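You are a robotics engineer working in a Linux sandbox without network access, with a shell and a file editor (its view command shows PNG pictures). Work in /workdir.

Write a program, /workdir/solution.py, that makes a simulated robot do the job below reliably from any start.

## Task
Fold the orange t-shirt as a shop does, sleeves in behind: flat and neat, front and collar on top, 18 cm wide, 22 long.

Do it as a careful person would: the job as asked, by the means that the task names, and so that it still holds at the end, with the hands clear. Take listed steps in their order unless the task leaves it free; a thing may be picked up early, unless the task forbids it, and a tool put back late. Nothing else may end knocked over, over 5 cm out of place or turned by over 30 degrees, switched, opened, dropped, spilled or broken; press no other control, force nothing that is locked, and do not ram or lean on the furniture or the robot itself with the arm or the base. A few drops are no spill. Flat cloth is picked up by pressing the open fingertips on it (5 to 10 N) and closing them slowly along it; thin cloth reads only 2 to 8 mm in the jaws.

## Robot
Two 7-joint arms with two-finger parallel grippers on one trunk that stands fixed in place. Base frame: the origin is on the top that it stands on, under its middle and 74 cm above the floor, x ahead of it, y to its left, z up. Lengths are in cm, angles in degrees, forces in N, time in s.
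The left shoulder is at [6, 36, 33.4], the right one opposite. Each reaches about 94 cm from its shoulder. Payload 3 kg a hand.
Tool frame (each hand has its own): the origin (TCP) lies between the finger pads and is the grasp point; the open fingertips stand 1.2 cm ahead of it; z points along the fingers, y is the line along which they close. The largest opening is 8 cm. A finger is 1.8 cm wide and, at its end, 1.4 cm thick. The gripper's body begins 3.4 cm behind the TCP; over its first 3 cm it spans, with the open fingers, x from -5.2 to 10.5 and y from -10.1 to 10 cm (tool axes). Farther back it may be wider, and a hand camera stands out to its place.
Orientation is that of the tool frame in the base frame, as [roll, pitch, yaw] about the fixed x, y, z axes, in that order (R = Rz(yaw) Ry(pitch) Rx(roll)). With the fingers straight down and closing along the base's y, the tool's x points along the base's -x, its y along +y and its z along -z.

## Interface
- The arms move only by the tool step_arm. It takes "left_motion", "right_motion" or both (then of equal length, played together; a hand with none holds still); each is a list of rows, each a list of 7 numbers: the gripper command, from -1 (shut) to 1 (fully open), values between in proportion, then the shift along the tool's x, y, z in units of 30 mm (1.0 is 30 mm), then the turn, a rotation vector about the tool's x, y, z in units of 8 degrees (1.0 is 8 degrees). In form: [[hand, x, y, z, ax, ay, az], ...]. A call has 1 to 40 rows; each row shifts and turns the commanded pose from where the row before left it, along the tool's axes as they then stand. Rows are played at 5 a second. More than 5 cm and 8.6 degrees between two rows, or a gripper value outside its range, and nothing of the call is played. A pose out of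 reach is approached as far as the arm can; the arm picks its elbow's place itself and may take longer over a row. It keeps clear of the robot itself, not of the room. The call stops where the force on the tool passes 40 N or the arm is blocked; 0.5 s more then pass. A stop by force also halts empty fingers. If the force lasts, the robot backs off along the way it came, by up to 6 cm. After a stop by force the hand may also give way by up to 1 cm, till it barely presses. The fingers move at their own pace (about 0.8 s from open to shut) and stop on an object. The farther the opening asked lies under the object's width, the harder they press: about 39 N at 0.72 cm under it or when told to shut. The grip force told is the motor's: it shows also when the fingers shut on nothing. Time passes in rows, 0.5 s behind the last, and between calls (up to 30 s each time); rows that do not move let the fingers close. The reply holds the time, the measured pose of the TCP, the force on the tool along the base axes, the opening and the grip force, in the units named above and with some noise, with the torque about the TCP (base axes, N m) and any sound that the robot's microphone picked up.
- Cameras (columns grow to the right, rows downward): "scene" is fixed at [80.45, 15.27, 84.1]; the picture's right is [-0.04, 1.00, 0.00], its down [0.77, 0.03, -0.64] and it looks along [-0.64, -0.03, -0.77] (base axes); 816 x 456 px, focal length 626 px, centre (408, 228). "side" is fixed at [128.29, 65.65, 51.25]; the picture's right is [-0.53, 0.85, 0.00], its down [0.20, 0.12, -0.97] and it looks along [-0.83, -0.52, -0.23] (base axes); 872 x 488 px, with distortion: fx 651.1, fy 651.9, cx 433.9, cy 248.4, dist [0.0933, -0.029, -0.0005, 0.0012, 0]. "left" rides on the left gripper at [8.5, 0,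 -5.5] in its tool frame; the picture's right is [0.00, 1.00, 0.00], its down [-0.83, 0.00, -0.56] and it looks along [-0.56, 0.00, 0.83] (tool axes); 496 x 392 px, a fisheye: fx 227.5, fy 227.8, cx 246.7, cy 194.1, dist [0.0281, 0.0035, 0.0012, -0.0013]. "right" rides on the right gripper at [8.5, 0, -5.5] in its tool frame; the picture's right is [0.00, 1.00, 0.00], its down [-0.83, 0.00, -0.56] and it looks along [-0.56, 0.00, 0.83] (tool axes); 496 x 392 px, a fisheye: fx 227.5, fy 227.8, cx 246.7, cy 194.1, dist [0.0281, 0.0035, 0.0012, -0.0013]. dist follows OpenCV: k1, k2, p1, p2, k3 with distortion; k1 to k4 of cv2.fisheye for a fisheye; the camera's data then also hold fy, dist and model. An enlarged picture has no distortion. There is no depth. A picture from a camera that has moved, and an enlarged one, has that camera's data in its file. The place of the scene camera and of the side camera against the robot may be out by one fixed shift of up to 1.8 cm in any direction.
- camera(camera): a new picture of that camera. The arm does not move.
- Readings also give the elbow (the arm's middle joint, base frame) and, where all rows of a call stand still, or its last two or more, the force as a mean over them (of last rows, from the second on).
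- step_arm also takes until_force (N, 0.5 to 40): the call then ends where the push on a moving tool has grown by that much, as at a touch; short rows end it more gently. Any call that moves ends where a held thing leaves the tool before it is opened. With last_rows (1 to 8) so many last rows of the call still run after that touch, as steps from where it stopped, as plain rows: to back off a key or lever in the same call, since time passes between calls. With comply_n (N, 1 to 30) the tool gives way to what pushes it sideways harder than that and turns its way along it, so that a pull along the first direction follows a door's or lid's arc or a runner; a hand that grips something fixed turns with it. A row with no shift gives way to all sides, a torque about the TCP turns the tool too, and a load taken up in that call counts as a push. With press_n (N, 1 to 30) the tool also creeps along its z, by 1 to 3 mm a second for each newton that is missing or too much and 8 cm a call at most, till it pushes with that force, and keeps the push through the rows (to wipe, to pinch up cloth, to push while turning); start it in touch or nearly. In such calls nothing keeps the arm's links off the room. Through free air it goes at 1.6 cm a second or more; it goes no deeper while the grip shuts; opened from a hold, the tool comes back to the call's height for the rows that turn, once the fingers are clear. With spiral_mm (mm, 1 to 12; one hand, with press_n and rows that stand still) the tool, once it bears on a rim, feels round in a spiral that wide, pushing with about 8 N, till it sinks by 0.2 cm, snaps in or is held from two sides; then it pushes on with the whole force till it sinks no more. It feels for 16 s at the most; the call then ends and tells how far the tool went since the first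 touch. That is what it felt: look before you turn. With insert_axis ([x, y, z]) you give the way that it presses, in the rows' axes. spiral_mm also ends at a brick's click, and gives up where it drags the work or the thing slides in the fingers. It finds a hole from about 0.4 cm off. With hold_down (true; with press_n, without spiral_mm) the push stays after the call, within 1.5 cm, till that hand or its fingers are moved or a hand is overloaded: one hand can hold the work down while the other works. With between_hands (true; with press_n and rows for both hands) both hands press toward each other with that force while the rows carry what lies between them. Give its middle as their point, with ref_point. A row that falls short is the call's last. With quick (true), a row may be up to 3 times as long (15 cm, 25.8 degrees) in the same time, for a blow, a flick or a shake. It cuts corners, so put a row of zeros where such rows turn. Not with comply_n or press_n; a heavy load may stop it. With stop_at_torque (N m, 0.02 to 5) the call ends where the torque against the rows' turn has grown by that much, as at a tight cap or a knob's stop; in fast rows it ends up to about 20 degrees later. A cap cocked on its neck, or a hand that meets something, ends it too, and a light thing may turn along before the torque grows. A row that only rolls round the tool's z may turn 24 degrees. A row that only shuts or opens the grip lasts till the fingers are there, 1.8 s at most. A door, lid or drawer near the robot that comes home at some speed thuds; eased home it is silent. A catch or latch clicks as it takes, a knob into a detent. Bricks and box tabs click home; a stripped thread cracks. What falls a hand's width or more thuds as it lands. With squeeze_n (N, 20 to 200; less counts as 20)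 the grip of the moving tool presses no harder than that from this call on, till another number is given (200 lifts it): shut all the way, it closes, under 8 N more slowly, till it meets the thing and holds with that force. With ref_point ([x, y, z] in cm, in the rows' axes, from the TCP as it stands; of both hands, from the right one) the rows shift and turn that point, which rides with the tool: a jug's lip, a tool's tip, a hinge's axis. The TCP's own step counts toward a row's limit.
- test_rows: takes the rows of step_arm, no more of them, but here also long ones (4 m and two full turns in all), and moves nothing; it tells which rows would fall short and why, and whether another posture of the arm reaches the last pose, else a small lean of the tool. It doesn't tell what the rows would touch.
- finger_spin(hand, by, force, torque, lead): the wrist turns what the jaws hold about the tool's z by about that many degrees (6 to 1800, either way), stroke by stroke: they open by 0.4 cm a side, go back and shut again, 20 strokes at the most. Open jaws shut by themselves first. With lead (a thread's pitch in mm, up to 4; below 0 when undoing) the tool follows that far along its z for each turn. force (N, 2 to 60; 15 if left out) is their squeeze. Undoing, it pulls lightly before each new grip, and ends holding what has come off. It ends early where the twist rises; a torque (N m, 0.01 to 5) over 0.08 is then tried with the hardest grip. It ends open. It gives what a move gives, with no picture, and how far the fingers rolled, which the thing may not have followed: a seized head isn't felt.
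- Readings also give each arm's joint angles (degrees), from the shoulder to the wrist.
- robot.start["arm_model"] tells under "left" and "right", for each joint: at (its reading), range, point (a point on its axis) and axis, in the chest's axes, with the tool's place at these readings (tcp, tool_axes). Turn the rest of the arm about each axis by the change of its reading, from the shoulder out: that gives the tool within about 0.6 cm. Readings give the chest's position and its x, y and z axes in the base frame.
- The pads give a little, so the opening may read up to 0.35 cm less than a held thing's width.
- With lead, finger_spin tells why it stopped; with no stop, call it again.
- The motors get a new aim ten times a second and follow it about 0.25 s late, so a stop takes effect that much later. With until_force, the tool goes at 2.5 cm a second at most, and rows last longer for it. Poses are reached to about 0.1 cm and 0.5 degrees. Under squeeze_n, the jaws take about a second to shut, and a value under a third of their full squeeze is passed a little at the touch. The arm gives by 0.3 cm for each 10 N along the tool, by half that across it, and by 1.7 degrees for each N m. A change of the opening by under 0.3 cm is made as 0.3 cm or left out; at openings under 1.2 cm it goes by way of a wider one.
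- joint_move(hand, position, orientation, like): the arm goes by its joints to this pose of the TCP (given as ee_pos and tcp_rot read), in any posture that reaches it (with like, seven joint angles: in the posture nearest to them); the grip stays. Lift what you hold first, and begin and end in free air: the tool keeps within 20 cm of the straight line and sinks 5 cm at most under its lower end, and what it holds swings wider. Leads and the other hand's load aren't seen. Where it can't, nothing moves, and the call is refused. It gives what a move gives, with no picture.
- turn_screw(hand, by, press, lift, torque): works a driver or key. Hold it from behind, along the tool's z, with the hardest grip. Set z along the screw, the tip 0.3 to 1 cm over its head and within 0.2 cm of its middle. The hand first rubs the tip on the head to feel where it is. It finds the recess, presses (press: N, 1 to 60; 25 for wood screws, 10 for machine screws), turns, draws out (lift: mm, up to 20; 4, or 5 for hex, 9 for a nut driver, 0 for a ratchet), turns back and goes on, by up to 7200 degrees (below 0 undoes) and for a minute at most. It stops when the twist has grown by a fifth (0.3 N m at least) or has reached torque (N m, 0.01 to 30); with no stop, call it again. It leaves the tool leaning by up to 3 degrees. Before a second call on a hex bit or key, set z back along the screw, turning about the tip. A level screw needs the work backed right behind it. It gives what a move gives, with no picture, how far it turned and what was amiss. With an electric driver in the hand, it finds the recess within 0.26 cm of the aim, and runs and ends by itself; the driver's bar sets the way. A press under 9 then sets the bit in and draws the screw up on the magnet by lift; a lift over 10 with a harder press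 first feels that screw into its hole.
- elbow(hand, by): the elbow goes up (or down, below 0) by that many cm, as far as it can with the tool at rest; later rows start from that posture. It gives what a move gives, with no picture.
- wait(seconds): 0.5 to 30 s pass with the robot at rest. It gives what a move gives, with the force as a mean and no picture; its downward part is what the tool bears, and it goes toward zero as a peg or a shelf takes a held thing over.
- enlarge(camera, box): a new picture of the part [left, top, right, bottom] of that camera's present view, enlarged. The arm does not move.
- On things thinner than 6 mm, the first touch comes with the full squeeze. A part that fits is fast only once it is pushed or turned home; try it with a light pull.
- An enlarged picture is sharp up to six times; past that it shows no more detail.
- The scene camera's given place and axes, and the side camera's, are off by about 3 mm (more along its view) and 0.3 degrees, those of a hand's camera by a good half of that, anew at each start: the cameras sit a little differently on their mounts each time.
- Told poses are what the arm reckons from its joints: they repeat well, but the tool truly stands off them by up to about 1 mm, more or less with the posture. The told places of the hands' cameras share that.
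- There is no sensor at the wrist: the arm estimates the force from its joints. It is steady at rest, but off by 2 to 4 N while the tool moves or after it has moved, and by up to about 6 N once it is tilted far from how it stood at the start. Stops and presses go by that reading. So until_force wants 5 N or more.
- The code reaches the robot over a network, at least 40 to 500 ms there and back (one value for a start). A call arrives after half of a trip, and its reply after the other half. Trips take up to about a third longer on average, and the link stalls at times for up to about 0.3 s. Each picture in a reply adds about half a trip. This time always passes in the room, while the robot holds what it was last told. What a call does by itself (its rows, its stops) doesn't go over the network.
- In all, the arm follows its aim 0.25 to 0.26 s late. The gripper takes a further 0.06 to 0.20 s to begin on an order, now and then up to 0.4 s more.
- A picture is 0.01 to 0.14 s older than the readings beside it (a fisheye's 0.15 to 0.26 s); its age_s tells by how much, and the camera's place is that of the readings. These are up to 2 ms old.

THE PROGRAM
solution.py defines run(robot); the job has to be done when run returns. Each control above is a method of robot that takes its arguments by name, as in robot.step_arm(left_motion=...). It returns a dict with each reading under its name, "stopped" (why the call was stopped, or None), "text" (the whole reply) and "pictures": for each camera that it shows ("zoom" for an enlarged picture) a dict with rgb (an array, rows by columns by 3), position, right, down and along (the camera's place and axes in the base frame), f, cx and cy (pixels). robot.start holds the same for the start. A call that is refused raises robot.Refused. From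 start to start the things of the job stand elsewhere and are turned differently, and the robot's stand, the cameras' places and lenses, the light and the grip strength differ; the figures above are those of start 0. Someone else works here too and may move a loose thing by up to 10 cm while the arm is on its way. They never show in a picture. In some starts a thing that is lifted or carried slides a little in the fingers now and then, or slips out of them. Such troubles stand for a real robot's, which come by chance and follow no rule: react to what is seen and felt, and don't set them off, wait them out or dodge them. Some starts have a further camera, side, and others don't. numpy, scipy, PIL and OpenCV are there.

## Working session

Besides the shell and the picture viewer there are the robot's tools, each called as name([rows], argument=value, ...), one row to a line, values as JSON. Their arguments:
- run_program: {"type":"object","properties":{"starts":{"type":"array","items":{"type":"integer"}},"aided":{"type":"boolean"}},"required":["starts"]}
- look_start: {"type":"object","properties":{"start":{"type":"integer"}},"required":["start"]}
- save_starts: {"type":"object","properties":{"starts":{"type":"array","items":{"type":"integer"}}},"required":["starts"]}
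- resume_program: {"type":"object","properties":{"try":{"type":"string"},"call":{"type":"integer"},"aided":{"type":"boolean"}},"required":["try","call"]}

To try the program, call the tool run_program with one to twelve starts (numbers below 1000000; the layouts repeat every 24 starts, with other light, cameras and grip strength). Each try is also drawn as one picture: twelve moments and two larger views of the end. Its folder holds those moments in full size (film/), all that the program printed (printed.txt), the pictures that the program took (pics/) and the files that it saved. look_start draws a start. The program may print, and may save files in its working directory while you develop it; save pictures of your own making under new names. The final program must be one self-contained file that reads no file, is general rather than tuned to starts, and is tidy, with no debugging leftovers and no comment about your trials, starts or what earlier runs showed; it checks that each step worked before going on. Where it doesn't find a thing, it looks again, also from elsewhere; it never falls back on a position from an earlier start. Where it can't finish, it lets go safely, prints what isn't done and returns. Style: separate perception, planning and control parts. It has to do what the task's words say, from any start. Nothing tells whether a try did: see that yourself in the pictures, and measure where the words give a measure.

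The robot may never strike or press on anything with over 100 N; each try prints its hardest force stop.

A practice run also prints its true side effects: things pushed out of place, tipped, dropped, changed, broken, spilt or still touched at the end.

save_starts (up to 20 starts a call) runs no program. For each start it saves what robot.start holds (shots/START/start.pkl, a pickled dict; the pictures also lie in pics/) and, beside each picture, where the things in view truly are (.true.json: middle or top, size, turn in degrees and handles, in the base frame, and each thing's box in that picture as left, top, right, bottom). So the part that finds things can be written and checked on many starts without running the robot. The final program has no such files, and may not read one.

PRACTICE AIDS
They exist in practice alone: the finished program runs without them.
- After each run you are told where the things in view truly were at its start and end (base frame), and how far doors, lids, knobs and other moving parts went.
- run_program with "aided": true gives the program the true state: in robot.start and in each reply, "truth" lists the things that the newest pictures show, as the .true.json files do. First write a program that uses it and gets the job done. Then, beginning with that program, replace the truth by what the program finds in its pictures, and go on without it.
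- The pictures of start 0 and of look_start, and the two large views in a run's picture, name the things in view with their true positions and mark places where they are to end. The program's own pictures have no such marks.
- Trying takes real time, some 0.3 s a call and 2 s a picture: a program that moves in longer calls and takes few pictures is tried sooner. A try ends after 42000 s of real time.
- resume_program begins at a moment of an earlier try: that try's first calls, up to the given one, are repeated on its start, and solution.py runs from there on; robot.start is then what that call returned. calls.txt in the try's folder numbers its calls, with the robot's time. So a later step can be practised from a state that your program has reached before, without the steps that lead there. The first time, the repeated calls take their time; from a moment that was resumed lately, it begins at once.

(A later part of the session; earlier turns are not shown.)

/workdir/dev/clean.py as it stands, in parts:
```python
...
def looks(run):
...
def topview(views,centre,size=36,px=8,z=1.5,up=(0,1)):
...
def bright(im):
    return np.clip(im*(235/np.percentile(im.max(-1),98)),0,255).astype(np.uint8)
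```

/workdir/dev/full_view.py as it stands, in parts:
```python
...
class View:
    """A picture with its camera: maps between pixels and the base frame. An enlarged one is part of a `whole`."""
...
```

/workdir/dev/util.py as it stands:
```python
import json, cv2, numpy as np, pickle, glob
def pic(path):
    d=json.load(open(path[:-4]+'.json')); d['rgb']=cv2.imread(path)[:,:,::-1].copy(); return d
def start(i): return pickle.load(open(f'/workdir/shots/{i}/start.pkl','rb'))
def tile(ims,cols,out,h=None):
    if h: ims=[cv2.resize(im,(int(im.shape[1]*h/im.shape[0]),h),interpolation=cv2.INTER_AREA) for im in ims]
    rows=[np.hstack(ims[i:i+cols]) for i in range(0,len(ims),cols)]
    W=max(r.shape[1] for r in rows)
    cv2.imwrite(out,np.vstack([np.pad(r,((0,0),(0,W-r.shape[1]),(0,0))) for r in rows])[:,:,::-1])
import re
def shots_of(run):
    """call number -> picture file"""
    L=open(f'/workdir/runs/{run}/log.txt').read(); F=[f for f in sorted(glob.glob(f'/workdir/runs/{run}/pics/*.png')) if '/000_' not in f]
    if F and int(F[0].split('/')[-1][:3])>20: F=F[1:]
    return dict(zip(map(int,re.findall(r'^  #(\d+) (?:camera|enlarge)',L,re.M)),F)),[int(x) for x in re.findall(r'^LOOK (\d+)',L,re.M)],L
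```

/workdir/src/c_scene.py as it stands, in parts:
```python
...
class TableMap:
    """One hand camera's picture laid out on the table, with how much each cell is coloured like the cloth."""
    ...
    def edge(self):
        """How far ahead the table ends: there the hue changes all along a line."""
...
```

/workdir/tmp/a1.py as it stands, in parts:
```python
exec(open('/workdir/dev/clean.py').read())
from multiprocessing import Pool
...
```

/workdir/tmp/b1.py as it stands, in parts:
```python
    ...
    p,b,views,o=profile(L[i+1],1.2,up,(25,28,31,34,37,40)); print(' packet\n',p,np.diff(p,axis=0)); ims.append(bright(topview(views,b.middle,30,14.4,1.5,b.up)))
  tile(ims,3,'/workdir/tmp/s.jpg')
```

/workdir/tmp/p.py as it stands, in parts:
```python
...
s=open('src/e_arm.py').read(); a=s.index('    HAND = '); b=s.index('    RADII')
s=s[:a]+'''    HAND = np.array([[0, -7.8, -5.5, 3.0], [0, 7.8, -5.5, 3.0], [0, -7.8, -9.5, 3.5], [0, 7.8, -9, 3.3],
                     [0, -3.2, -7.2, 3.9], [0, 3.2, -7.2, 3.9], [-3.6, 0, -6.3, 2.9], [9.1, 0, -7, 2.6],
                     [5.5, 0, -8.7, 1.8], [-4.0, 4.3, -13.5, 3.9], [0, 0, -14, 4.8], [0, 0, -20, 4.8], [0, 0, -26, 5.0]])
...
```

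```bash
cd /workdir; cat src/c_scene.py | sed -n 1,140p; python3 - <<'E'
from PIL import Image
import glob
fs=['runs/042_start287/film/04_32s.png','runs/042_start287/film/05_41s.png','runs/042_start287/film/07_46s.png','runs/042_start287/pics/002_left.png','runs/042_start287/pics/003_right.png','runs/042_start287/pics/028_left.png']
ims=[Image.open(f).convert('RGB') for f in fs]
print([i.size for i in ims])
W=Image.new('RGB',(1590,720))
for k,i in enumerate(ims):
    i.thumbnail((530,400)); W.paste(i,((k%3)*530,(k//3)*310))
W.save('tmp/t.jpg',quality=88)
E
```

```text
# ----------------------------------------------------------------------------------------------------------------------
# Perception: the cloth on the table
# ----------------------------------------------------------------------------------------------------------------------

CELL = 0.25  # of the table maps
CORNER = np.array([-8.0, -48.0])
GRID = np.stack(np.meshgrid(np.arange(-8, 66, CELL), np.arange(-48, 48, CELL), indexing="ij"), -1)
CLOTH_LEVEL = 0.5  # height of the outline of cloth that lies spread out
FARTHEST = 60.0  # stands for the table's edge where none is in view


def lookup(image, xy):
    """Values of a table map at points of the table."""
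    cells = (np.asarray(xy, float) - CORNER) / CELL
    values = ndimage.map_coordinates(image, cells.reshape(-1, 2).T, output=float, order=1, mode="nearest")
    return values.reshape(cells.shape[:-1])


def morph(mask, operation, radius):
    disc = cv2.getStructuringElement(cv2.MORPH_ELLIPSE, (2 * round(radius / CELL) + 1,) * 2)
    return cv2.morphologyEx(mask.astype(np.uint8), operation, disc) > 0


def local_mean(values, where, radius):
    total, weight = (cv2.GaussianBlur(np.float32(m), (0, 0), radius / CELL) for m in (values * where, where))
    return total / (weight + 1e-3)


def largest_blob(mask):
    labels, count = ndimage.label(mask)
    return labels == 1 + np.argmax(np.bincount(labels.ravel())[1:]) if count else mask


def depth_map(mask):
    """Distance to the mask's outline, positive inside."""
    inside, outside = ndimage.distance_transform_edt(mask), ndimage.distance_transform_edt(~mask)
    return CELL * np.where(mask, inside - 0.5, 0.5 - outside)


def trace(mask):
    """Points round the mask's outline, one cell apart."""
    contours, _ = cv2.findContours(mask.astype(np.uint8), cv2.RETR_EXTERNAL, cv2.CHAIN_APPROX_NONE)
    ring = smoothed(contours[0][:, 0, ::-1] * CELL + CORNER, 0.2)
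    ring = np.vstack([ring, ring[:1]])
    walked = np.r_[0, np.cumsum(norm(np.diff(ring, axis=0)))]
    return np.column_stack([np.interp(np.arange(0, walked[-1], CELL), walked, c) for c in ring.T])


def smoothed(values, length, order=0):
    """Values along an outline, averaged over about that length."""
    return ndimage.gaussian_filter1d(np.asarray(values, float), length / CELL, axis=0, order=order, mode="wrap")


def stitch_contrast(view, outline, normals):
    """How dark a line runs beside each point of the outline, where hem, cuffs and collar have their stitches."""
    across = np.arange(-2.5, 4.5, 0.07)
    points = smoothed(outline, 0.75)[:, None] + across[:, None] * normals[:, None]
    points = np.dstack([points, np.full(points.shape[:2], CLOTH_LEVEL)])
    rgb, inside = view.sample(points, cv2.GaussianBlur(view.rgb.astype(np.float32), (0, 0), view.focal[0] / 900))
    seen = inside.all(1) & ~view.behind_gripper(points).any(1)
    if not seen.any():
        return np.zeros(len(outline))
    warmth = smoothed(np.log((rgb[..., 0] + 4) / (rgb[..., 2] + 4)), 0.25)
    split = (np.median(warmth[seen][:, across < -1]) + np.median(warmth[seen][:, across > 1])) / 2
    border = smoothed(np.argmin(np.cumsum((warmth[:, across < 1.7] > split) - 0.5, 1), 1), 0.25)
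    rows, columns = np.mgrid[:len(outline), 11:31]
    light = ndimage.map_coordinates(np.log(rgb[..., :2].sum(-1) + 8), [rows, border[:, None] + columns], order=1)
    light = smoothed(ndimage.gaussian_filter1d(light, 0.7), 0.4)
    dips = ndimage.maximum_filter1d(np.minimum(light[:, :-8], light[:, 8:]) - light[:, 4:-4], 3)
    return smoothed(np.clip(dips[:, 1:-1], -0.01, 0.07), 0.75).max(1) * seen


def height_map(views, mask):
    """Heights at which the weave and the wrinkles in two views agree best, and how well, for the cells of a mask."""
    def blur(image, length):
        return cv2.GaussianBlur(image, (0, 0), length / CELL)

    def pattern(view, light, z):
        laid = view.sample(np.dstack([GRID[box], np.full(mask[box].shape, z)]), light)[0]
        laid -= blur(laid, 0.8)
        return laid / np.sqrt(blur(laid ** 2, 0.8) + 2e-5)

    box, levels = ndimage.find_objects(mask.astype(int))[0], np.arange(0, 7.6, 0.1)
    lights = [np.log(cv2.GaussianBlur(view.rgb.astype(np.float32), (0, 0), 0.7).sum(-1) + 8) for view in views]
    matches = [np.prod([pattern(*both, z) for both in zip(views, lights)], 0) for z in levels]
    matches = ndimage.gaussian_filter(matches, (2, 1.5 / CELL, 1.5 / CELL))[:, mask[box]]
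    return levels[matches.argmax(0)], matches.max(0)


class TableMap:
    """One hand camera's picture laid out on the table, with how much each cell is coloured like the cloth."""

    def __init__(self, view, level=CLOTH_LEVEL):
        ground = np.dstack([GRID, np.full(GRID.shape[:2], level)])
        rgb, inside = view.sample(ground, cv2.GaussianBlur(view.rgb.astype(np.float32), (0, 0), 0.6))
        self.seen = inside & ~view.behind_gripper(ground)
        self.light = np.log(rgb + 4)
        warmth = self.light[..., 0] - self.light[..., 2]
        table, cloth = self._levels(warmth[self.seen & (np.abs(GRID - [25, 0]) < [16, 28]).all(-1)])
        self.warmth = (warmth - table) / max(cloth - table, 0.4)

    @staticmethod
    def _levels(warmth):
        """Typical warmth of the table and of the cloth."""
        low, high = np.percentile(warmth, [25, 97])
        for _ in range(6):
            split = (low + high) / 2
            low, high = np.median(warmth[warmth <= split]), np.median(warmth[warmth >= split])
        return low, high

    def edge(self):
        """How far ahead the table ends: there the hue changes all along a line."""
        bare = self.seen & (np.abs(GRID[..., 1]) < 36) & (self.warmth < 0.5)
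        hue = self.light - self.light.mean(-1, keepdims=True)
        change, both = norm(hue[8:] - hue[:-8]), bare[8:] & bare[:-8]
        changed = (both & (change > 0.12)).sum(1) > 0.6 * both.sum(1) + 10
        x = GRID[4:-4, 0, 0]
        found = x[changed & (x > 30) & (x < FARTHEST)]
        return found[found < found[0] + 2.1].mean() if len(found) else FARTHEST

    def cloth(self, edge):
        """Masks of the whole shirt and of the white print on its front."""
        on_table = self.seen & (GRID[..., 0] < edge - 0.5)
        bare = on_table & (self.warmth > -0.6) & ~morph(self.warmth > 0.55, cv2.MORPH_DILATE, 1.5)
        warmth = self.warmth - np.minimum(local_mean(self.warmth, bare, 5.0), 0.05)
        orange = largest_blob(morph(self.seen & (warmth > 0.5), cv2.MORPH_OPEN, 0.5))
        bright = self.light[..., 1] > local_mean(self.light[..., 1], orange, 2.0) + 0.25
        labels, _ = ndimage.label(on_table & bright & (warmth < -0.1))
        near, white = morph(orange, cv2.MORPH_DILATE, 1.25), np.zeros_like(orange)
        for blob in (labels == i for i in np.unique(labels[near]) if i):
            rim = blob & ~ndimage.binary_erosion(blob)
            white |= blob & (near[rim].mean() > 0.5)
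        patch = morph(orange | white, cv2.MORPH_CLOSE, 0.75) & morph(white, cv2.MORPH_DILATE, 2.0)
        return ndimage.binary_fill_holes(orange | patch), white


@dataclass
class Star:
[(640, 400), (640, 400), (640, 400), (496, 392), (496, 392), (496, 392)]
```

View /workdir/tmp/t.jpg

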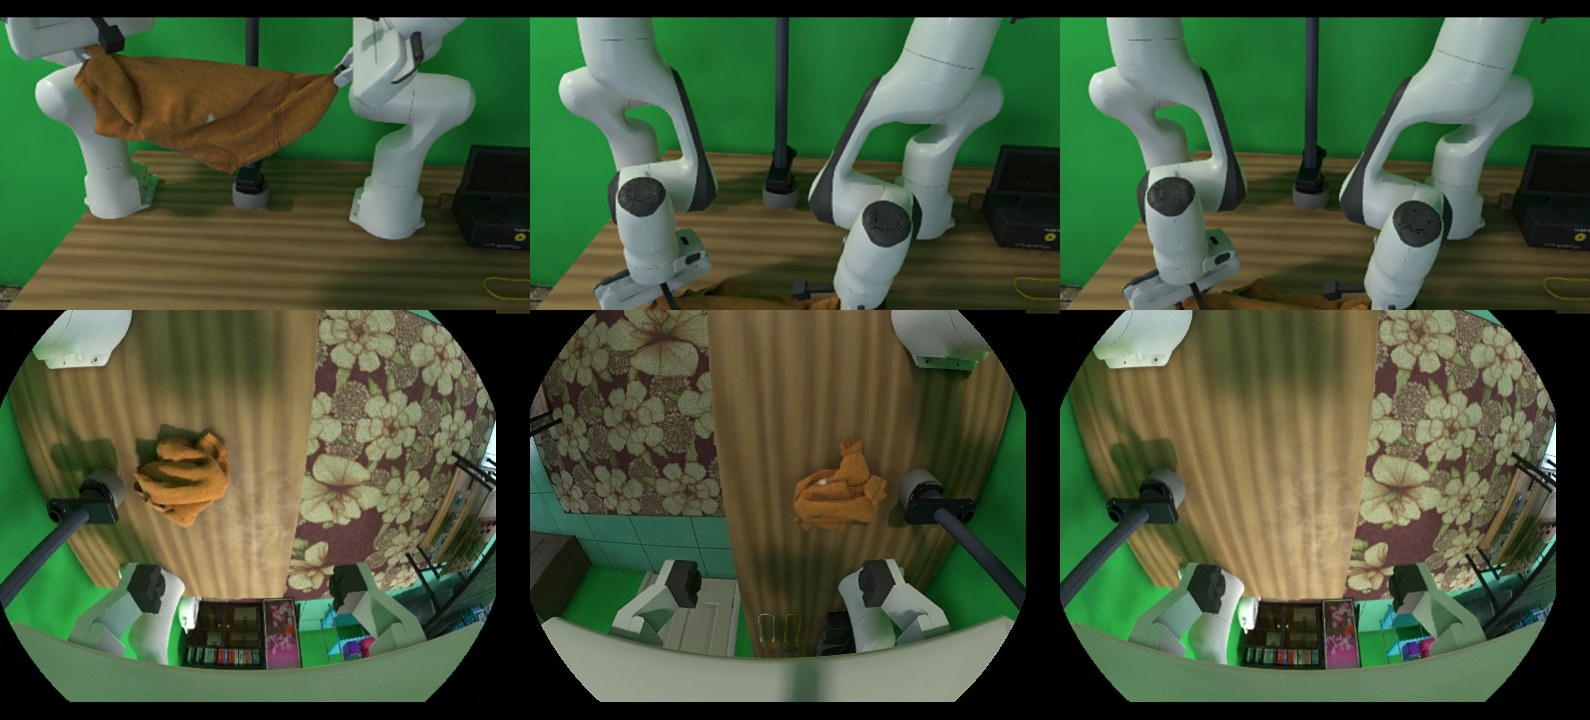

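```bash
cd /workdir; sed -n 140,237p src/c_scene.py; cat dev/clean.py; cat dev/load.py
```

```text
class Star:
    """The print on the shirt's front: its middle, the bearing of one of its five points, and how true its shape is."""
    middle: np.ndarray
    point: float
    trueness: float


def find_star(masks):
    """The star, from the views that show most of it; None if too little of it shows."""
    masks = np.array([largest_blob(mask) for mask in masks])
    cells = [GRID[mask] for mask in masks if mask.sum() > max(0.85 * masks.sum((1, 2)).max(), 15 / CELL ** 2)]
    if not cells:
        return None
    spokes = np.concatenate([(c - c.mean(0)) @ [1, 1j] for c in cells]) + 1e-9
    moment = (spokes ** 5 / np.abs(spokes) ** 2).sum() / (np.abs(spokes) ** 3).sum()
    return Star(np.mean([c.mean(0) for c in cells], 0), np.degrees(np.angle(moment)) / 5, abs(moment))


class Scene:
    """The shirt on the table, mapped from pictures taken from above. Folded cloth has its outline at a higher level."""

    def __init__(self, views, level=CLOTH_LEVEL, edge=FARTHEST):
        self.views, self.maps = views, [TableMap(view, level) for view in views]
        self.edge = edge if edge < FARTHEST else min(m.edge() for m in self.maps)
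        self.masks, prints = np.swapaxes([m.cloth(self.edge) for m in self.maps], 0, 1)
        seen = np.array([m.seen for m in self.maps])
        self.mask = largest_blob(morph((self.masks | ~seen).all(0) & self.masks.any(0), cv2.MORPH_OPEN, 0.5))
        if level > CLOTH_LEVEL:
            self.mask = self._footprint()
        self.print = prints.any(0) & self.mask
        self.star = find_star(prints & self.mask)
        self.face_up = self.print.sum() * CELL ** 2 > 10
        self.area = self.mask.sum() * CELL ** 2
        if self.area < 120:
            raise Trouble("the shirt is not in view")
        self.centre = GRID[self.mask].mean(0)
        self.depth = depth_map(self.mask)
        self.outline = trace(self.mask)
        normals = unit(left_of(smoothed(self.outline, 0.75, order=1)))
        self.normals = normals * np.sign(lookup(self.depth, self.outline + normals).mean())
        self.stitched = np.zeros(len(self.outline))

    def _footprint(self):
        """The mask with the low parts that a slanting view cuts off, taken from the camera that is nearer above."""
        distances = [np.where(m.seen, norm(GRID - view.pos[:2]), np.inf) for m, view in zip(self.maps, self.views)]
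        rim = np.choose(np.argmin(distances, 0), self.masks) & morph(self.mask, cv2.MORPH_DILATE, 2.5)
        return largest_blob(morph(self.mask | rim, cv2.MORPH_CLOSE, 1.0))

    def quarters(self):
        """The outline in four parts, each worth an enlarged picture."""
        halves = np.array_split(self.outline[np.argsort(self.outline[:, 1])], 2)
        return [part for half in halves for part in np.array_split(half[np.argsort(half[:, 0])], 2)]

    def read_stitches(self, views):
        """Note, from 0 to 1, where the outline is a stitched edge of the shirt rather than a fold."""
        contrast = np.max([stitch_contrast(view, self.outline, self.normals) for view in views], 0)
        self.stitched = np.clip((contrast - 0.014) / 0.022, 0, 1)

    def between(self, first, second):
        """Indices of the outline along the shorter way from one index to another."""
        steps = int(wrap(second - first, len(self.outline)))
        return (first + np.sign(steps) * np.arange(abs(steps) + 1)) % len(self.outline)

    def stitched_beside(self, index, near, far):
        """How much of the outline is stitched before and after an index, between two distances from it."""
        steps = np.arange(near / CELL, far / CELL).astype(int)
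        return self.stitched.take([index - steps, index + steps], mode="wrap").mean(1)

    def agrees(self, view, point):
        """Whether a newer picture shows the cloth round that point where it was."""
        now, distance = TableMap(view), norm(GRID - point)
        warmth = now.light[..., 0] - now.light[..., 2]
        around = now.seen & (distance < 11) & self.shows(GRID) & ~morph(self.print, cv2.MORPH_DILATE, 1.5)
        sight = [lookup(self.depth, GRID + (view.pos[:2] - GRID) * z / view.pos[2]) for z in range(8)]
        cloth, table = around & (self.depth > 1.0), around & (np.max(sight, 0) < -2.0)
        bare = now.seen & (distance < 25) & self.shows(GRID) & (np.max(sight, 0) < -2.0)
        if not (cloth.any() and bare.any()):
            return True
        high, low = np.percentile(warmth[cloth], 60), np.percentile(warmth[table if table.sum() > 300 else bare], 40)
        come, gone = table & (warmth > (high + low) / 2), cloth & (warmth < low + 0.15 * (high - low))
        return high - low > 0.15 and ((come | gone) & (distance < 6)).sum() * CELL ** 2 < 4

    def shows(self, points):
        """Which points lie on the table, where cloth would be seen."""
        return points[..., 0] < self.edge - 0.5

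    def bluntness(self, points, radius=4.0):
        """What part of a ring round each point is covered by cloth."""
        ring = np.asarray(points)[..., None, :] + radius * toward(np.arange(0, 360, 6))
        return np.clip(lookup(self.depth, ring) + 0.5, 0, 1).mean(-1)

    def tips(self):
        """Indices at which the outline juts out, sharpest first."""
        bluntness, found = (self.bluntness(self.outline) + self.bluntness(self.outline, 2.0)) / 2, []
        for i in np.argsort(bluntness):
            if bluntness[i] < 0.45 and (norm(self.outline[found] - self.outline[i]) > 4.5).all():
                found.append(i)
        return found
"""parser for clean runs: looks(run) -> list of (idx, left file, right file, next is zoom?, kind)"""
exec(open('/workdir/dev/load.py').read())
import json, pickle
def files(run):
    F=sorted(f for f in glob.glob(f'/workdir/runs/{run}/pics/*.png') if '/000_' not in f)
    return sorted(F,key=lambda f:int(f.split('/')[-1].split('_')[0]))
def num(f): return int(f.split('/')[-1].split('_')[0])
def looks(run):
    F=files(run); out=[]
    P=[np.array(json.load(open(f[:-4]+'.json'))['position']) for f in F]
    for i in range(len(F)-1):
        if F[i].endswith('_left.png') and F[i+1].endswith('_right.png') and abs(P[i][2]-41.7)<1.5 and abs(P[i+1][2]-41.7)<1.5:
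            nxt=[f.split('_')[-1][:-4] for f in F[i+2:i+5]]
            hov=[]
            j=i+2
            while j<len(F) and not (not F[j].endswith('zoom.png') and abs(P[j][2]-41.7)<1.5):
                if not F[j].endswith('zoom.png'): hov.append(F[j])
                j+=1
            out.append(dict(n=num(F[i]),l=F[i],r=F[i+1],zoom=nxt[:1]==['zoom'],hov=hov))
    return out
def topview(views,centre,size=36,px=8,z=1.5,up=(0,1)):
    up=unit(np.array(up,float)); right=-left_of(up)
    n=int(size*px); a=(np.arange(n)-n/2)/px
    pts=centre+a[None,:,None]*right-a[:,None,None]*up
    g=np.dstack([pts,np.full((n,n),z)])
    ims=[];ds=[]
    for v in views:
        im,ok=v.sample(g); ok&=~v.behind_gripper(g); ims.append(im); ds.append(np.where(ok,norm(pts-v.pos[:2]),1e3))
    k=np.argmin(ds,0)
    return np.where(k[...,None]==0,ims[0],ims[1]).astype(np.uint8)
def bright(im):
    return np.clip(im*(235/np.percentile(im.max(-1),98)),0,255).astype(np.uint8)
import sys, glob, time, os
os.environ.setdefault('OMP_NUM_THREADS','1'); os.environ.setdefault('OPENBLAS_NUM_THREADS','1')
sys.path.insert(0,'/workdir/dev')
from util import *
for _f in sorted(glob.glob('/workdir/src/*.py')): exec(compile(open(_f).read(),_f,'exec'))
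np.set_printoptions(precision=1,suppress=True,linewidth=170)
exec(open('/workdir/dev/full_view.py').read())
FullView=View
```

```bash
cd /workdir; cat dev/full_view.py; grep -n "def " dev/util.py; cat > tmp/c1.py <<'E'
exec(open('/workdir/dev/clean.py').read())
import re
for run in sorted(glob.glob('runs/042_*')+glob.glob('runs/030_*')):
    run=run.split('/')[-1]
    L=looks(run)
    out=[]
    for l in L[:6]:
        vs=[View(load_pic(l[k])) for k in 'lr']
        out.append([round(float(TableMap(v).edge()),1) for v in vs])
    print(run,out)
E
grep -n "View(" tmp/a1.py
```

```text
# ----------------------------------------------------------------------------------------------------------------------
# Perception: cameras
# ----------------------------------------------------------------------------------------------------------------------

class View:
    """A picture with its camera: maps between pixels and the base frame. An enlarged one is part of a `whole`."""

    def __init__(self, pic, whole=None):
        self.whole = whole or self
        self.rgb = np.ascontiguousarray(pic["rgb"], dtype=np.uint8)
        self.pos = np.array(pic["position"], float)
        self.axes = np.array([pic["right"], pic["down"], pic["along"]], float)
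        self.focal = np.array([pic["f"], pic.get("fy") or pic["f"]], float)
        self.centre = np.array([pic["cx"], pic["cy"]], float)
        self.model = pic.get("model")
        self.dist = np.array(pic["dist"], float) if self.model else None

    def project(self, pts):
        """Pixels of base-frame points, and which of them fall inside the picture."""
        c = (np.asarray(pts, float) - self.pos) @ self.axes.T
        if self.model == "fisheye":
            r = np.hypot(c[..., 0], c[..., 1]) + 1e-9
            t = np.arctan2(r, c[..., 2])
            xy = c[..., :2] * (t * np.polyval([*self.dist[::-1], 1], t * t) / r)[..., None]
            ok = t < 1.12
        else:
            xy = c[..., :2] / np.maximum(c[..., 2:], 1e-3)
            r2 = (xy ** 2).sum(-1)
            ok = (c[..., 2] > 0) & (r2 < (1.0 if self.model else 25.0))
            if self.model:
                xy = xy * (1 + self.dist[0] * r2 + self.dist[1] * r2 * r2)[..., None]
        px = xy * self.focal + self.centre
        h, w = self.rgb.shape[:2]
        ok = ok & (px[..., 0] >= 0) & (px[..., 0] <= w - 1) & (px[..., 1] >= 0) & (px[..., 1] <= h - 1)
        return px, ok

    def behind_gripper(self, pts):
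        """Which points the open fingers or the palm hide from their hand's camera."""
        x, y = np.moveaxis((self.whole.project(pts)[0] - self.whole.centre) / self.whole.focal, -1, 0)
        return (y > 0.55) | ((y > 0.22) & (np.abs(x) > 0.3))

    def box(self, xy, margin):
        """The part of the picture that shows these points of the table, with a margin round them."""
        around = (xy[:, None] + margin * toward(np.arange(0, 360, 45))).reshape(-1, 2)
        px, size = self.project(np.column_stack([around, np.zeros(len(around))]))[0], self.rgb.shape[1::-1]
        return np.clip([px.min(0), px.max(0)], 0, size).astype(int).ravel().tolist()

    def rays(self, px):
        """Unit directions, in the base frame, of the rays through these pixels."""
        xy = (np.asarray(px, float) - self.centre) / self.focal
        rd = np.hypot(xy[..., 0], xy[..., 1]) + 1e-9
        t = rd
        if self.model == "fisheye":
            for _ in range(6):
                t = rd / np.polyval([*self.dist[::-1], 1], t * t)
        else:
            for _ in range(6 if self.model else 0):
                t = rd / (1 + self.dist[0] * t ** 2 + self.dist[1] * t ** 4)
            t = np.arctan(t)
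        c = np.concatenate([xy * (np.sin(t) / rd)[..., None], np.cos(t)[..., None]], -1)
        return c @ self.axes

    def on_level(self, px, z=0.0):
        d = self.rays(px)
        return self.pos + d * ((z - self.pos[2]) / d[..., 2])[..., None]

    def sample(self, pts, image=None):
        px, ok = self.project(pts)
        px = np.clip(px, -9999, 9999).astype(np.float32)
        out = cv2.remap(self.rgb if image is None else image, px[..., 0], px[..., 1], cv2.INTER_LINEAR)
        return out, ok


2:def pic(path):
4:def start(i): return pickle.load(open(f'/workdir/shots/{i}/start.pkl','rb'))
5:def tile(ims,cols,out,h=None):
11:def shots_of(run):
7:        views=[View(pic(k['l'])),View(pic(k['r']))]
```

```bash
cd /workdir; sed -i 's/load_pic/pic/' tmp/c1.py; python3 tmp/c1.py
```

```text
030_start240 [[39.9, 40.0], [60.0, 40.1], [60.0, 40.0], [60.0, 40.1], [40.0, 40.0], [60.0, 40.0]]
030_start242 [[60.0, 60.0], [60.0, 60.0], [60.0, 60.0], [60.0, 60.0], [60.0, 60.0], [60.0, 60.0]]
030_start243 [[44.6, 44.8], [44.8, 44.8], [44.8, 44.8], [44.8, 44.8], [44.9, 44.8], [60.0, 44.6]]
030_start245 [[45.0, 45.0], [44.9, 45.0], [45.0, 45.0], [45.1, 45.0], [45.0, 45.0], [45.0, 45.0]]
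030_start248 [[44.9, 45.0], [44.9, 45.0], [44.9, 44.8], [44.8, 45.0], [44.8, 45.0], [44.9, 45.0]]
030_start251 [[60.0, 60.0], [60.0, 60.0], [60.0, 60.0], [60.0, 60.0], [60.0, 60.0], [60.0, 60.0]]
030_start253 [[44.5, 45.0], [44.4, 45.0], [44.4, 45.0], [44.5, 45.0], [44.5, 45.0], [44.5, 45.0]]
030_start254 [[44.5, 45.0], [44.6, 45.0], [45.4, 45.0], [44.5, 45.0], [44.5, 45.0], [44.5, 45.0]]
030_start256 [[44.9, 44.5], [44.5, 44.5], [45.0, 44.5], [45.2, 44.5], [44.9, 44.5], [44.9, 44.5]]
030_start259 [[44.6, 44.6], [44.8, 44.6], [44.5, 44.6], [44.5, 44.8], [60.0, 44.6], [44.5, 44.8]]
030_start261 [[44.8, 44.8], [45.0, 44.6], [44.9, 44.8], [44.9, 44.8], [44.8, 44.8], [44.8, 44.8]]
030_start262 [[60.0, 60.0], [60.0, 60.0], [60.0, 60.0], [60.0, 60.0], [60.0, 60.0], [60.0, 60.0]]
042_start265 [[60.0, 60.0], [60.0, 60.0], [60.0, 60.0], [60.0, 60.0], [60.0, 60.0], [60.0, 60.0]]
042_start268 [[44.8, 44.8], [44.8, 44.8], [44.8, 44.8], [45.0, 44.6], [44.6, 44.8], [44.8, 44.8]]
042_start270 [[44.9, 44.8], [44.9, 44.8], [44.9, 44.8], [45.0, 44.8], [44.9, 44.8], [44.8, 44.8]]
042_start271 [[60.0, 60.0], [60.0, 60.0], [60.0, 60.0], [60.0, 60.0], [60.0, 60.0], [60.0, 60.0]]
042_start273 [[60.0, 60.0], [60.0, 60.0], [60.0, 60.0], [60.0, 60.0], [60.0, 60.0], [60.0, 60.0]]
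042_start274 [[45.0, 45.0], [45.1, 45.0], [44.9, 44.9], [45.0, 45.0], [44.9, 45.0], [44.9, 45.0]]
042_start276 [[44.9, 45.0], [44.9, 45.0], [45.0, 45.0], [45.2, 45.0], [45.2, 45.0], [45.0, 45.0]]
042_start279 [[60.0, 60.0], [60.0, 60.0], [60.0, 60.0], [60.0, 60.0], [60.0, 60.0], [60.0, 60.0]]
042_start281 [[60.0, 60.0], [60.0, 60.0], [60.0, 60.0], [60.0, 60.0], [60.0, 60.0], [60.0, 60.0]]
042_start282 [[44.6, 44.8], [44.8, 44.8], [44.6, 44.8], [44.4, 44.8], [44.6, 44.6], [44.5, 44.8]]
042_start284 [[44.4, 44.8], [44.6, 44.5], [45.1, 44.8], [44.6, 44.8], [44.5, 44.8], [44.5, 44.6]]
042_start287 [[45.0, 44.8], [44.9, 44.8], [45.0, 44.8], [60.0, 44.9], [60.0, 44.8]]
```

```bash
cd /workdir; for r in runs/042_start*; do echo "== $r $(wc -l < $r/calls.txt)"; cut -c1-200 $r/printed.txt; done; cat tmp/a1.py
```

```text
== runs/042_start265 591
Starting over: the shirt is 26.5 cm wide, 22.1 cm long and 2.8 cm thick, and not neat.
step 15 failed: the shirt seems to have been moved
Starting over: the shirt is 20.6 cm wide, 23.8 cm long and 2.4 cm thick, and not neat.
The shirt is folded, front on top, 19.7 cm wide, 22.5 cm long and 2.5 cm thick.
== runs/042_start268 328
Starting over: the shirt is 22.2 cm wide, 22.6 cm long and 2.8 cm thick, and not neat.
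Starting over: with its sides folded the shirt is 20.9 cm wide, 42.0 cm long and 1.2 cm thick, and not tidy.
The shirt is folded, front on top, 18.5 cm wide, 23.2 cm long and 2.6 cm thick.
== runs/042_start270 522
Starting over: the shirt is 21.2 cm wide, 22.8 cm long and 2.8 cm thick, and not neat.
step 9 failed: there is no cloth between the fingers
step 12 failed: there is no cloth between the fingers
The shirt is folded, front on top, 19.4 cm wide, 24.0 cm long and 2.7 cm thick.
== runs/042_start271 141
The shirt is folded, front on top, 19.0 cm wide, 22.5 cm long and 3.1 cm thick.
== runs/042_start273 433
step 1 failed: there is no cloth between the fingers
step 2 failed: there is no cloth between the fingers
step 3 failed: there is no cloth between the fingers
Starting over: the shirt is 17.2 cm wide, 24.2 cm long and 2.3 cm thick, and not neat.
The shirt is folded, front on top, 19.2 cm wide, 23.5 cm long and 2.0 cm thick.
== runs/042_start274 875
Starting over: the shirt is 16.3 cm wide, 23.2 cm long and 5.5 cm thick, and not neat.
Starting over: the shirt is 17.4 cm wide, 25.1 cm long and 3.2 cm thick, and not neat.
Starting over: the shirt is 24.3 cm wide, 23.2 cm long and 3.2 cm thick, and not neat.
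Starting over: the shirt is 20.0 cm wide, 24.3 cm long and 2.4 cm thick, and not neat.
step 21 failed: stopped in row 7 (right hand): the held thing left the tool; the commanded pose is now the measured one
step 25 failed: stopped in row 27 (right hand): the force on the tool passed its limit at 62 N (the readings are from after the stop); the commanded pose is now the measured one
Starting over: the shirt is 18.8 cm wide, 24.4 cm long and 2.0 cm thick, and not neat.
The shirt is folded, front on top, 19.9 cm wide, 23.0 cm long and 2.0 cm thick.
== runs/042_start276 708
Starting over: the shirt is 20.5 cm wide, 23.0 cm long and 2.0 cm thick, and not neat.
step 10 failed: there is no cloth between the fingers
step 11 failed: there is no cloth between the fingers
Starting over: a crease of the shirt is out of reach.
Starting over: the shirt is 21.2 cm wide, 22.2 cm long and 3.2 cm thick, and not neat.
Starting over: with its sides folded the shirt is 20.5 cm wide, 42.0 cm long and 1.8 cm thick, and not tidy.
The shirt is folded, front on top, 20.3 cm wide, 23.6 cm long and 2.6 cm thick.
== runs/042_start279 215
The shirt is folded, front on top, 18.7 cm wide, 22.8 cm long and 2.3 cm thick.
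== runs/042_start281 360
Starting over: the shirt is 16.9 cm wide, 22.6 cm long and 5.3 cm thick, and not neat.
The shirt is folded, front on top, 19.7 cm wide, 23.1 cm long and 2.7 cm thick.
== runs/042_start282 523
Starting over: with its sides folded the shirt is 16.8 cm wide, 42.8 cm long and 2.7 cm thick, and not tidy.
step 10 failed: there is no cloth between the fingers
Starting over: the shirt is 23.9 cm wide, 22.9 cm long and 1.9 cm thick, and not neat.
The shirt is folded, front on top, 20.0 cm wide, 24.1 cm long and 2.5 cm thick.
== runs/042_start284 839
Starting over: the shirt is 21.5 cm wide, 23.2 cm long and 2.0 cm thick, and not neat.
Starting over: the shirt is 22.3 cm wide, 22.5 cm long and 2.3 cm thick, and not neat.
Starting over: the shirt is 22.8 cm wide, 23.6 cm long and 2.6 cm thick, and not neat.
Starting over: the shirt is 23.1 cm wide, 22.9 cm long and 2.6 cm thick, and not neat.
The shirt is not folded as asked: it is 19.9 cm wide, 24.7 cm long and 1.8 cm thick, and not neat.
== runs/042_start287 31
The shirt is not folded as asked: the shirt is not to be seen on the table.
exec(open('/workdir/dev/clean.py').read())
from multiprocessing import Pool
RUN=sys.argv[1]
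def one(run):
    L=looks(run); edge=FARTHEST; res=[]
    for i,k in enumerate(L):
        views=[View(pic(k['l'])),View(pic(k['r']))]
        try: sc=Scene(views,CLOTH_LEVEL,edge); edge=sc.edge
        except Trouble: res.append(dict(k,kind='none')); continue
        prev=res[-1] if res else None
        kind='state'
        if prev and not prev.get('zoom') and prev['kind']!='none':
            if len(prev['hov'])==1: kind='pat'
            elif prev['kind']=='strip': kind='packet'
            elif prev['kind']=='state' and len(prev['hov'])==2: kind='strip'
        r=dict(k,kind=kind,area=sc.area,centre=sc.centre,edge=edge)
        if kind=='state' and sc.star and not k['zoom']:
            sh=find_shirt(sc); r['up']=sh.up; r['misfit']=sh.misfit(sc); r['gaps']=sh.gaps(sc); r['hem']=sh.hem
        if kind in('strip','packet','pat'):
            up=np.array([0,np.sign(prev['up'][1])]) if kind=='strip' and 'up' in prev else prev.get('up',np.array([0,1.]))
            sc=Scene(views,STRIP_LEVEL if kind=='strip' else PACKET_LEVEL,edge)
            b=find_bounds(sc,up); r['up']=b.up; r['b']=b.__dict__; r['star']=sc.star.middle if sc.star else None
            if kind=='strip' and b.width>27: r['kind']='state'
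            if kind=='packet' and b.length>33: r['kind']='strip'
        res.append(r)
    return run,res
runs=[d.split('/')[-1] for d in sorted(glob.glob(f'/workdir/runs/{RUN}_*'))]
with Pool(4) as p: R=dict(p.map(one,runs))
pickle.dump(R,open(f'/workdir/tmp/looks{RUN}.pkl','wb'))
for run,res in R.items():
    print(run)
    s=''
    for r in res:
        if r['kind']=='strip': 
            b=r['b']; s+=f"\n   #{r['n']} S {b['width']:.1f}x{b['length']:.1f} f{b['filled']:.2f} z{b['thickness']:.1f} up{bearing(b['up']):.0f}"
        elif r['kind']=='packet': b=r['b']; s+=f" -> P {b['width']:.1f}x{b['length']:.1f} f{b['filled']:.2f} z{b['thickness']:.1f} |"
        elif r['kind']=='pat': b=r['b']; s+=f" {b['width']:.1f}"; last=b
        elif r['kind']=='state': s+='.'
    print(s)
```

```bash
cd /workdir; for r in runs/030_start*; do echo "== $r $(wc -l < $r/calls.txt)"; cut -c1-200 $r/printed.txt; done; ls runs | cut -d_ -f1 | uniq -c; grep -h -v -E "^[0-9]+ [0-9.]+ s [a-z_]+$" runs/042_start27[46]/calls.txt | head
```

```text
== runs/030_start240 698
step 2 failed: there is no cloth between the fingers
Starting over: the shirt is 22.6 cm wide, 20.9 cm long and 2.9 cm thick, and not neat.
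Starting over: the shirt is 21.7 cm wide, 21.0 cm long and 3.5 cm thick, and not neat.
step 27 failed: the shirt seems to have been moved
step 29 failed: there is no cloth between the fingers
The shirt is folded, front on top, 19.4 cm wide, 21.2 cm long and 2.8 cm thick.
== runs/030_start242 250
Starting over: with its sides folded the shirt is 17.9 cm wide, 40.0 cm long and 2.0 cm thick, and not tidy.
The shirt is folded, front on top, 19.5 cm wide, 21.3 cm long and 2.8 cm thick.
== runs/030_start243 281
step 4 failed: there is no cloth between the fingers
Starting over: the shirt is 19.3 cm wide, 19.9 cm long and 4.2 cm thick, and not neat.
step 8 failed: there is no cloth between the fingers
The shirt is folded, front on top, 19.3 cm wide, 21.6 cm long and 2.6 cm thick.
== runs/030_start245 315
step 1 failed: there is no cloth between the fingers
step 8 failed: the shirt seems to have been moved
Starting over: the shirt is 20.0 cm wide, 22.0 cm long and 3.1 cm thick, and not neat.
The shirt is folded, front on top, 19.6 cm wide, 21.4 cm long and 3.0 cm thick.
== runs/030_start248 128
The shirt is folded, front on top, 18.1 cm wide, 21.8 cm long and 2.4 cm thick.
== runs/030_start251 602
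step 1 failed: there is no cloth between the fingers
step 4 failed: the shirt seems to have been moved
Starting over: the shirt is 22.0 cm wide, 21.0 cm long and 3.8 cm thick, and not neat.
Starting over: the shirt is 20.5 cm wide, 22.4 cm long and 2.3 cm thick, and not neat.
Starting over: the shirt is 17.3 cm wide, 21.5 cm long and 4.3 cm thick, and not neat.
The shirt is not folded as asked: it is 19.8 cm wide, 22.1 cm long and 2.9 cm thick, and not neat.
== runs/030_start253 140
The shirt is folded, front on top, 18.1 cm wide, 22.2 cm long and 2.3 cm thick.
== runs/030_start254 744
Starting over: the shirt is 18.8 cm wide, 22.0 cm long and 4.9 cm thick, and not neat.
step 14 failed: there is no cloth between the fingers
Starting over: with its sides folded the shirt is 17.1 cm wide, 43.0 cm long and 2.5 cm thick, and not tidy.
Starting over: the shirt is 20.9 cm wide, 21.9 cm long and 2.9 cm thick, and not neat.
Starting over: a crease of the shirt is out of reach.
The shirt is not folded as asked: it is 23.4 cm wide, 23.9 cm long and 2.1 cm thick, and not neat.
== runs/030_start256 472
Starting over: the shirt is 20.3 cm wide, 21.4 cm long and 2.4 cm thick, and not neat.
Starting over: a crease of the shirt is out of reach.
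The shirt is folded, front on top, 19.2 cm wide, 21.5 cm long and 2.5 cm thick.
== runs/030_start259 385
Starting over: the shirt is 19.7 cm wide, 21.7 cm long and 3.2 cm thick, and not neat.
step 8 failed: the shirt seems to have been moved
step 9 failed: the shirt seems to have been moved
The shirt is folded, front on top, 19.4 cm wide, 20.7 cm long and 3.4 cm thick.
== runs/030_start261 350
Starting over: the shirt is 20.7 cm wide, 20.5 cm long and 3.4 cm thick, and not neat.
Starting over: the shirt is 18.8 cm wide, 21.4 cm long and 4.3 cm thick, and not neat.
The shirt is folded, front on top, 19.2 cm wide, 21.9 cm long and 2.8 cm thick.
== runs/030_start262 804
Starting over: the shirt is 20.5 cm wide, 22.5 cm long and 2.7 cm thick, and not neat.
step 5 failed: an arm fell short of its goal
step 10 failed: there is no cloth between the fingers
step 13 failed: there is no cloth between the fingers
Starting over: the shirt is 20.2 cm wide, 20.0 cm long and 3.7 cm thick, and not neat.
Starting over: the shirt is 20.9 cm wide, 21.3 cm long and 3.0 cm thick, and not neat.
step 38 failed: stopped in row 6 (right hand): the force on the tool passed its limit at 52 N (the readings are from after the stop); the commanded pose is now the measured one
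The shirt is folded, front on top, 18.7 cm wide, 23.2 cm long and 2.7 cm thick.
      1 003
      4 004
      6 005
      2 006
     12 007
     12 008
      1 009
      1 010
     12 011
     12 013
     12 015
      1 016
      1 017
      1 018
      1 019
     12 021
     12 023
     12 025
     12 027
     12 029
     12 030
      1 032
      1 033
      1 034
      1 035
      1 036
      1 037
      1 038
      1 039
      1 040
      1 041
     12 042
```

```bash
cd /workdir; cat > tmp/c2.py <<'E'
exec(open('/workdir/dev/clean.py').read())
rows=[]
for RUN in ('030','042'):
    R=pickle.load(open(f'tmp/looks{RUN}.pkl','rb'))
    for run,res in R.items():
        for i,r in enumerate(res):
            if r['kind']=='state' and i>0 and r.get('edge',60)<50 and res[i-1]['kind']!='none':
                rows.append((r['edge']-r['centre'][0],run,i,r['n'],r['area'],res[i-1]['area'],r))
rows.sort(key=lambda r:r[0])
print(len(rows),np.percentile([r[0] for r in rows],[1,5,10,25,50,75]))
ims=[]
for d,run,i,n,a,pa,r in rows[:20]:
    views=[View(pic(r['l'])),View(pic(r['r']))]
    im=bright(topview(views,np.array([30,0.]),size=64,px=5,z=.5,up=(1,0))).copy()
    cv2.putText(im,f"{run[:3]}_{run[-3:]} i{i} d{d:.1f} A{pa:.0f}>{a:.0f}",(2,14),0,.5,(255,255,0),1)
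    ims.append(im)
W=np.vstack([np.hstack(ims[k:k+5]) for k in range(0,20,5)])
cv2.imwrite('tmp/s.jpg',W[...,::-1])
E
python3 tmp/c2.py; ls bak; grep -n "stages = (-lift\|COLLAR_HALF =\|MIDDLE_INSET,\|lift = \|middle = strip" bak/029/*.py bak/solution029.py 2>/dev/null
```

```text
253 [ 5.6  7.2 10.1 13.2 16.5 17.8]
011
012
014
016
017
020
021
022
023
024
025
028
030
042
solution030.py
solution042.py
```

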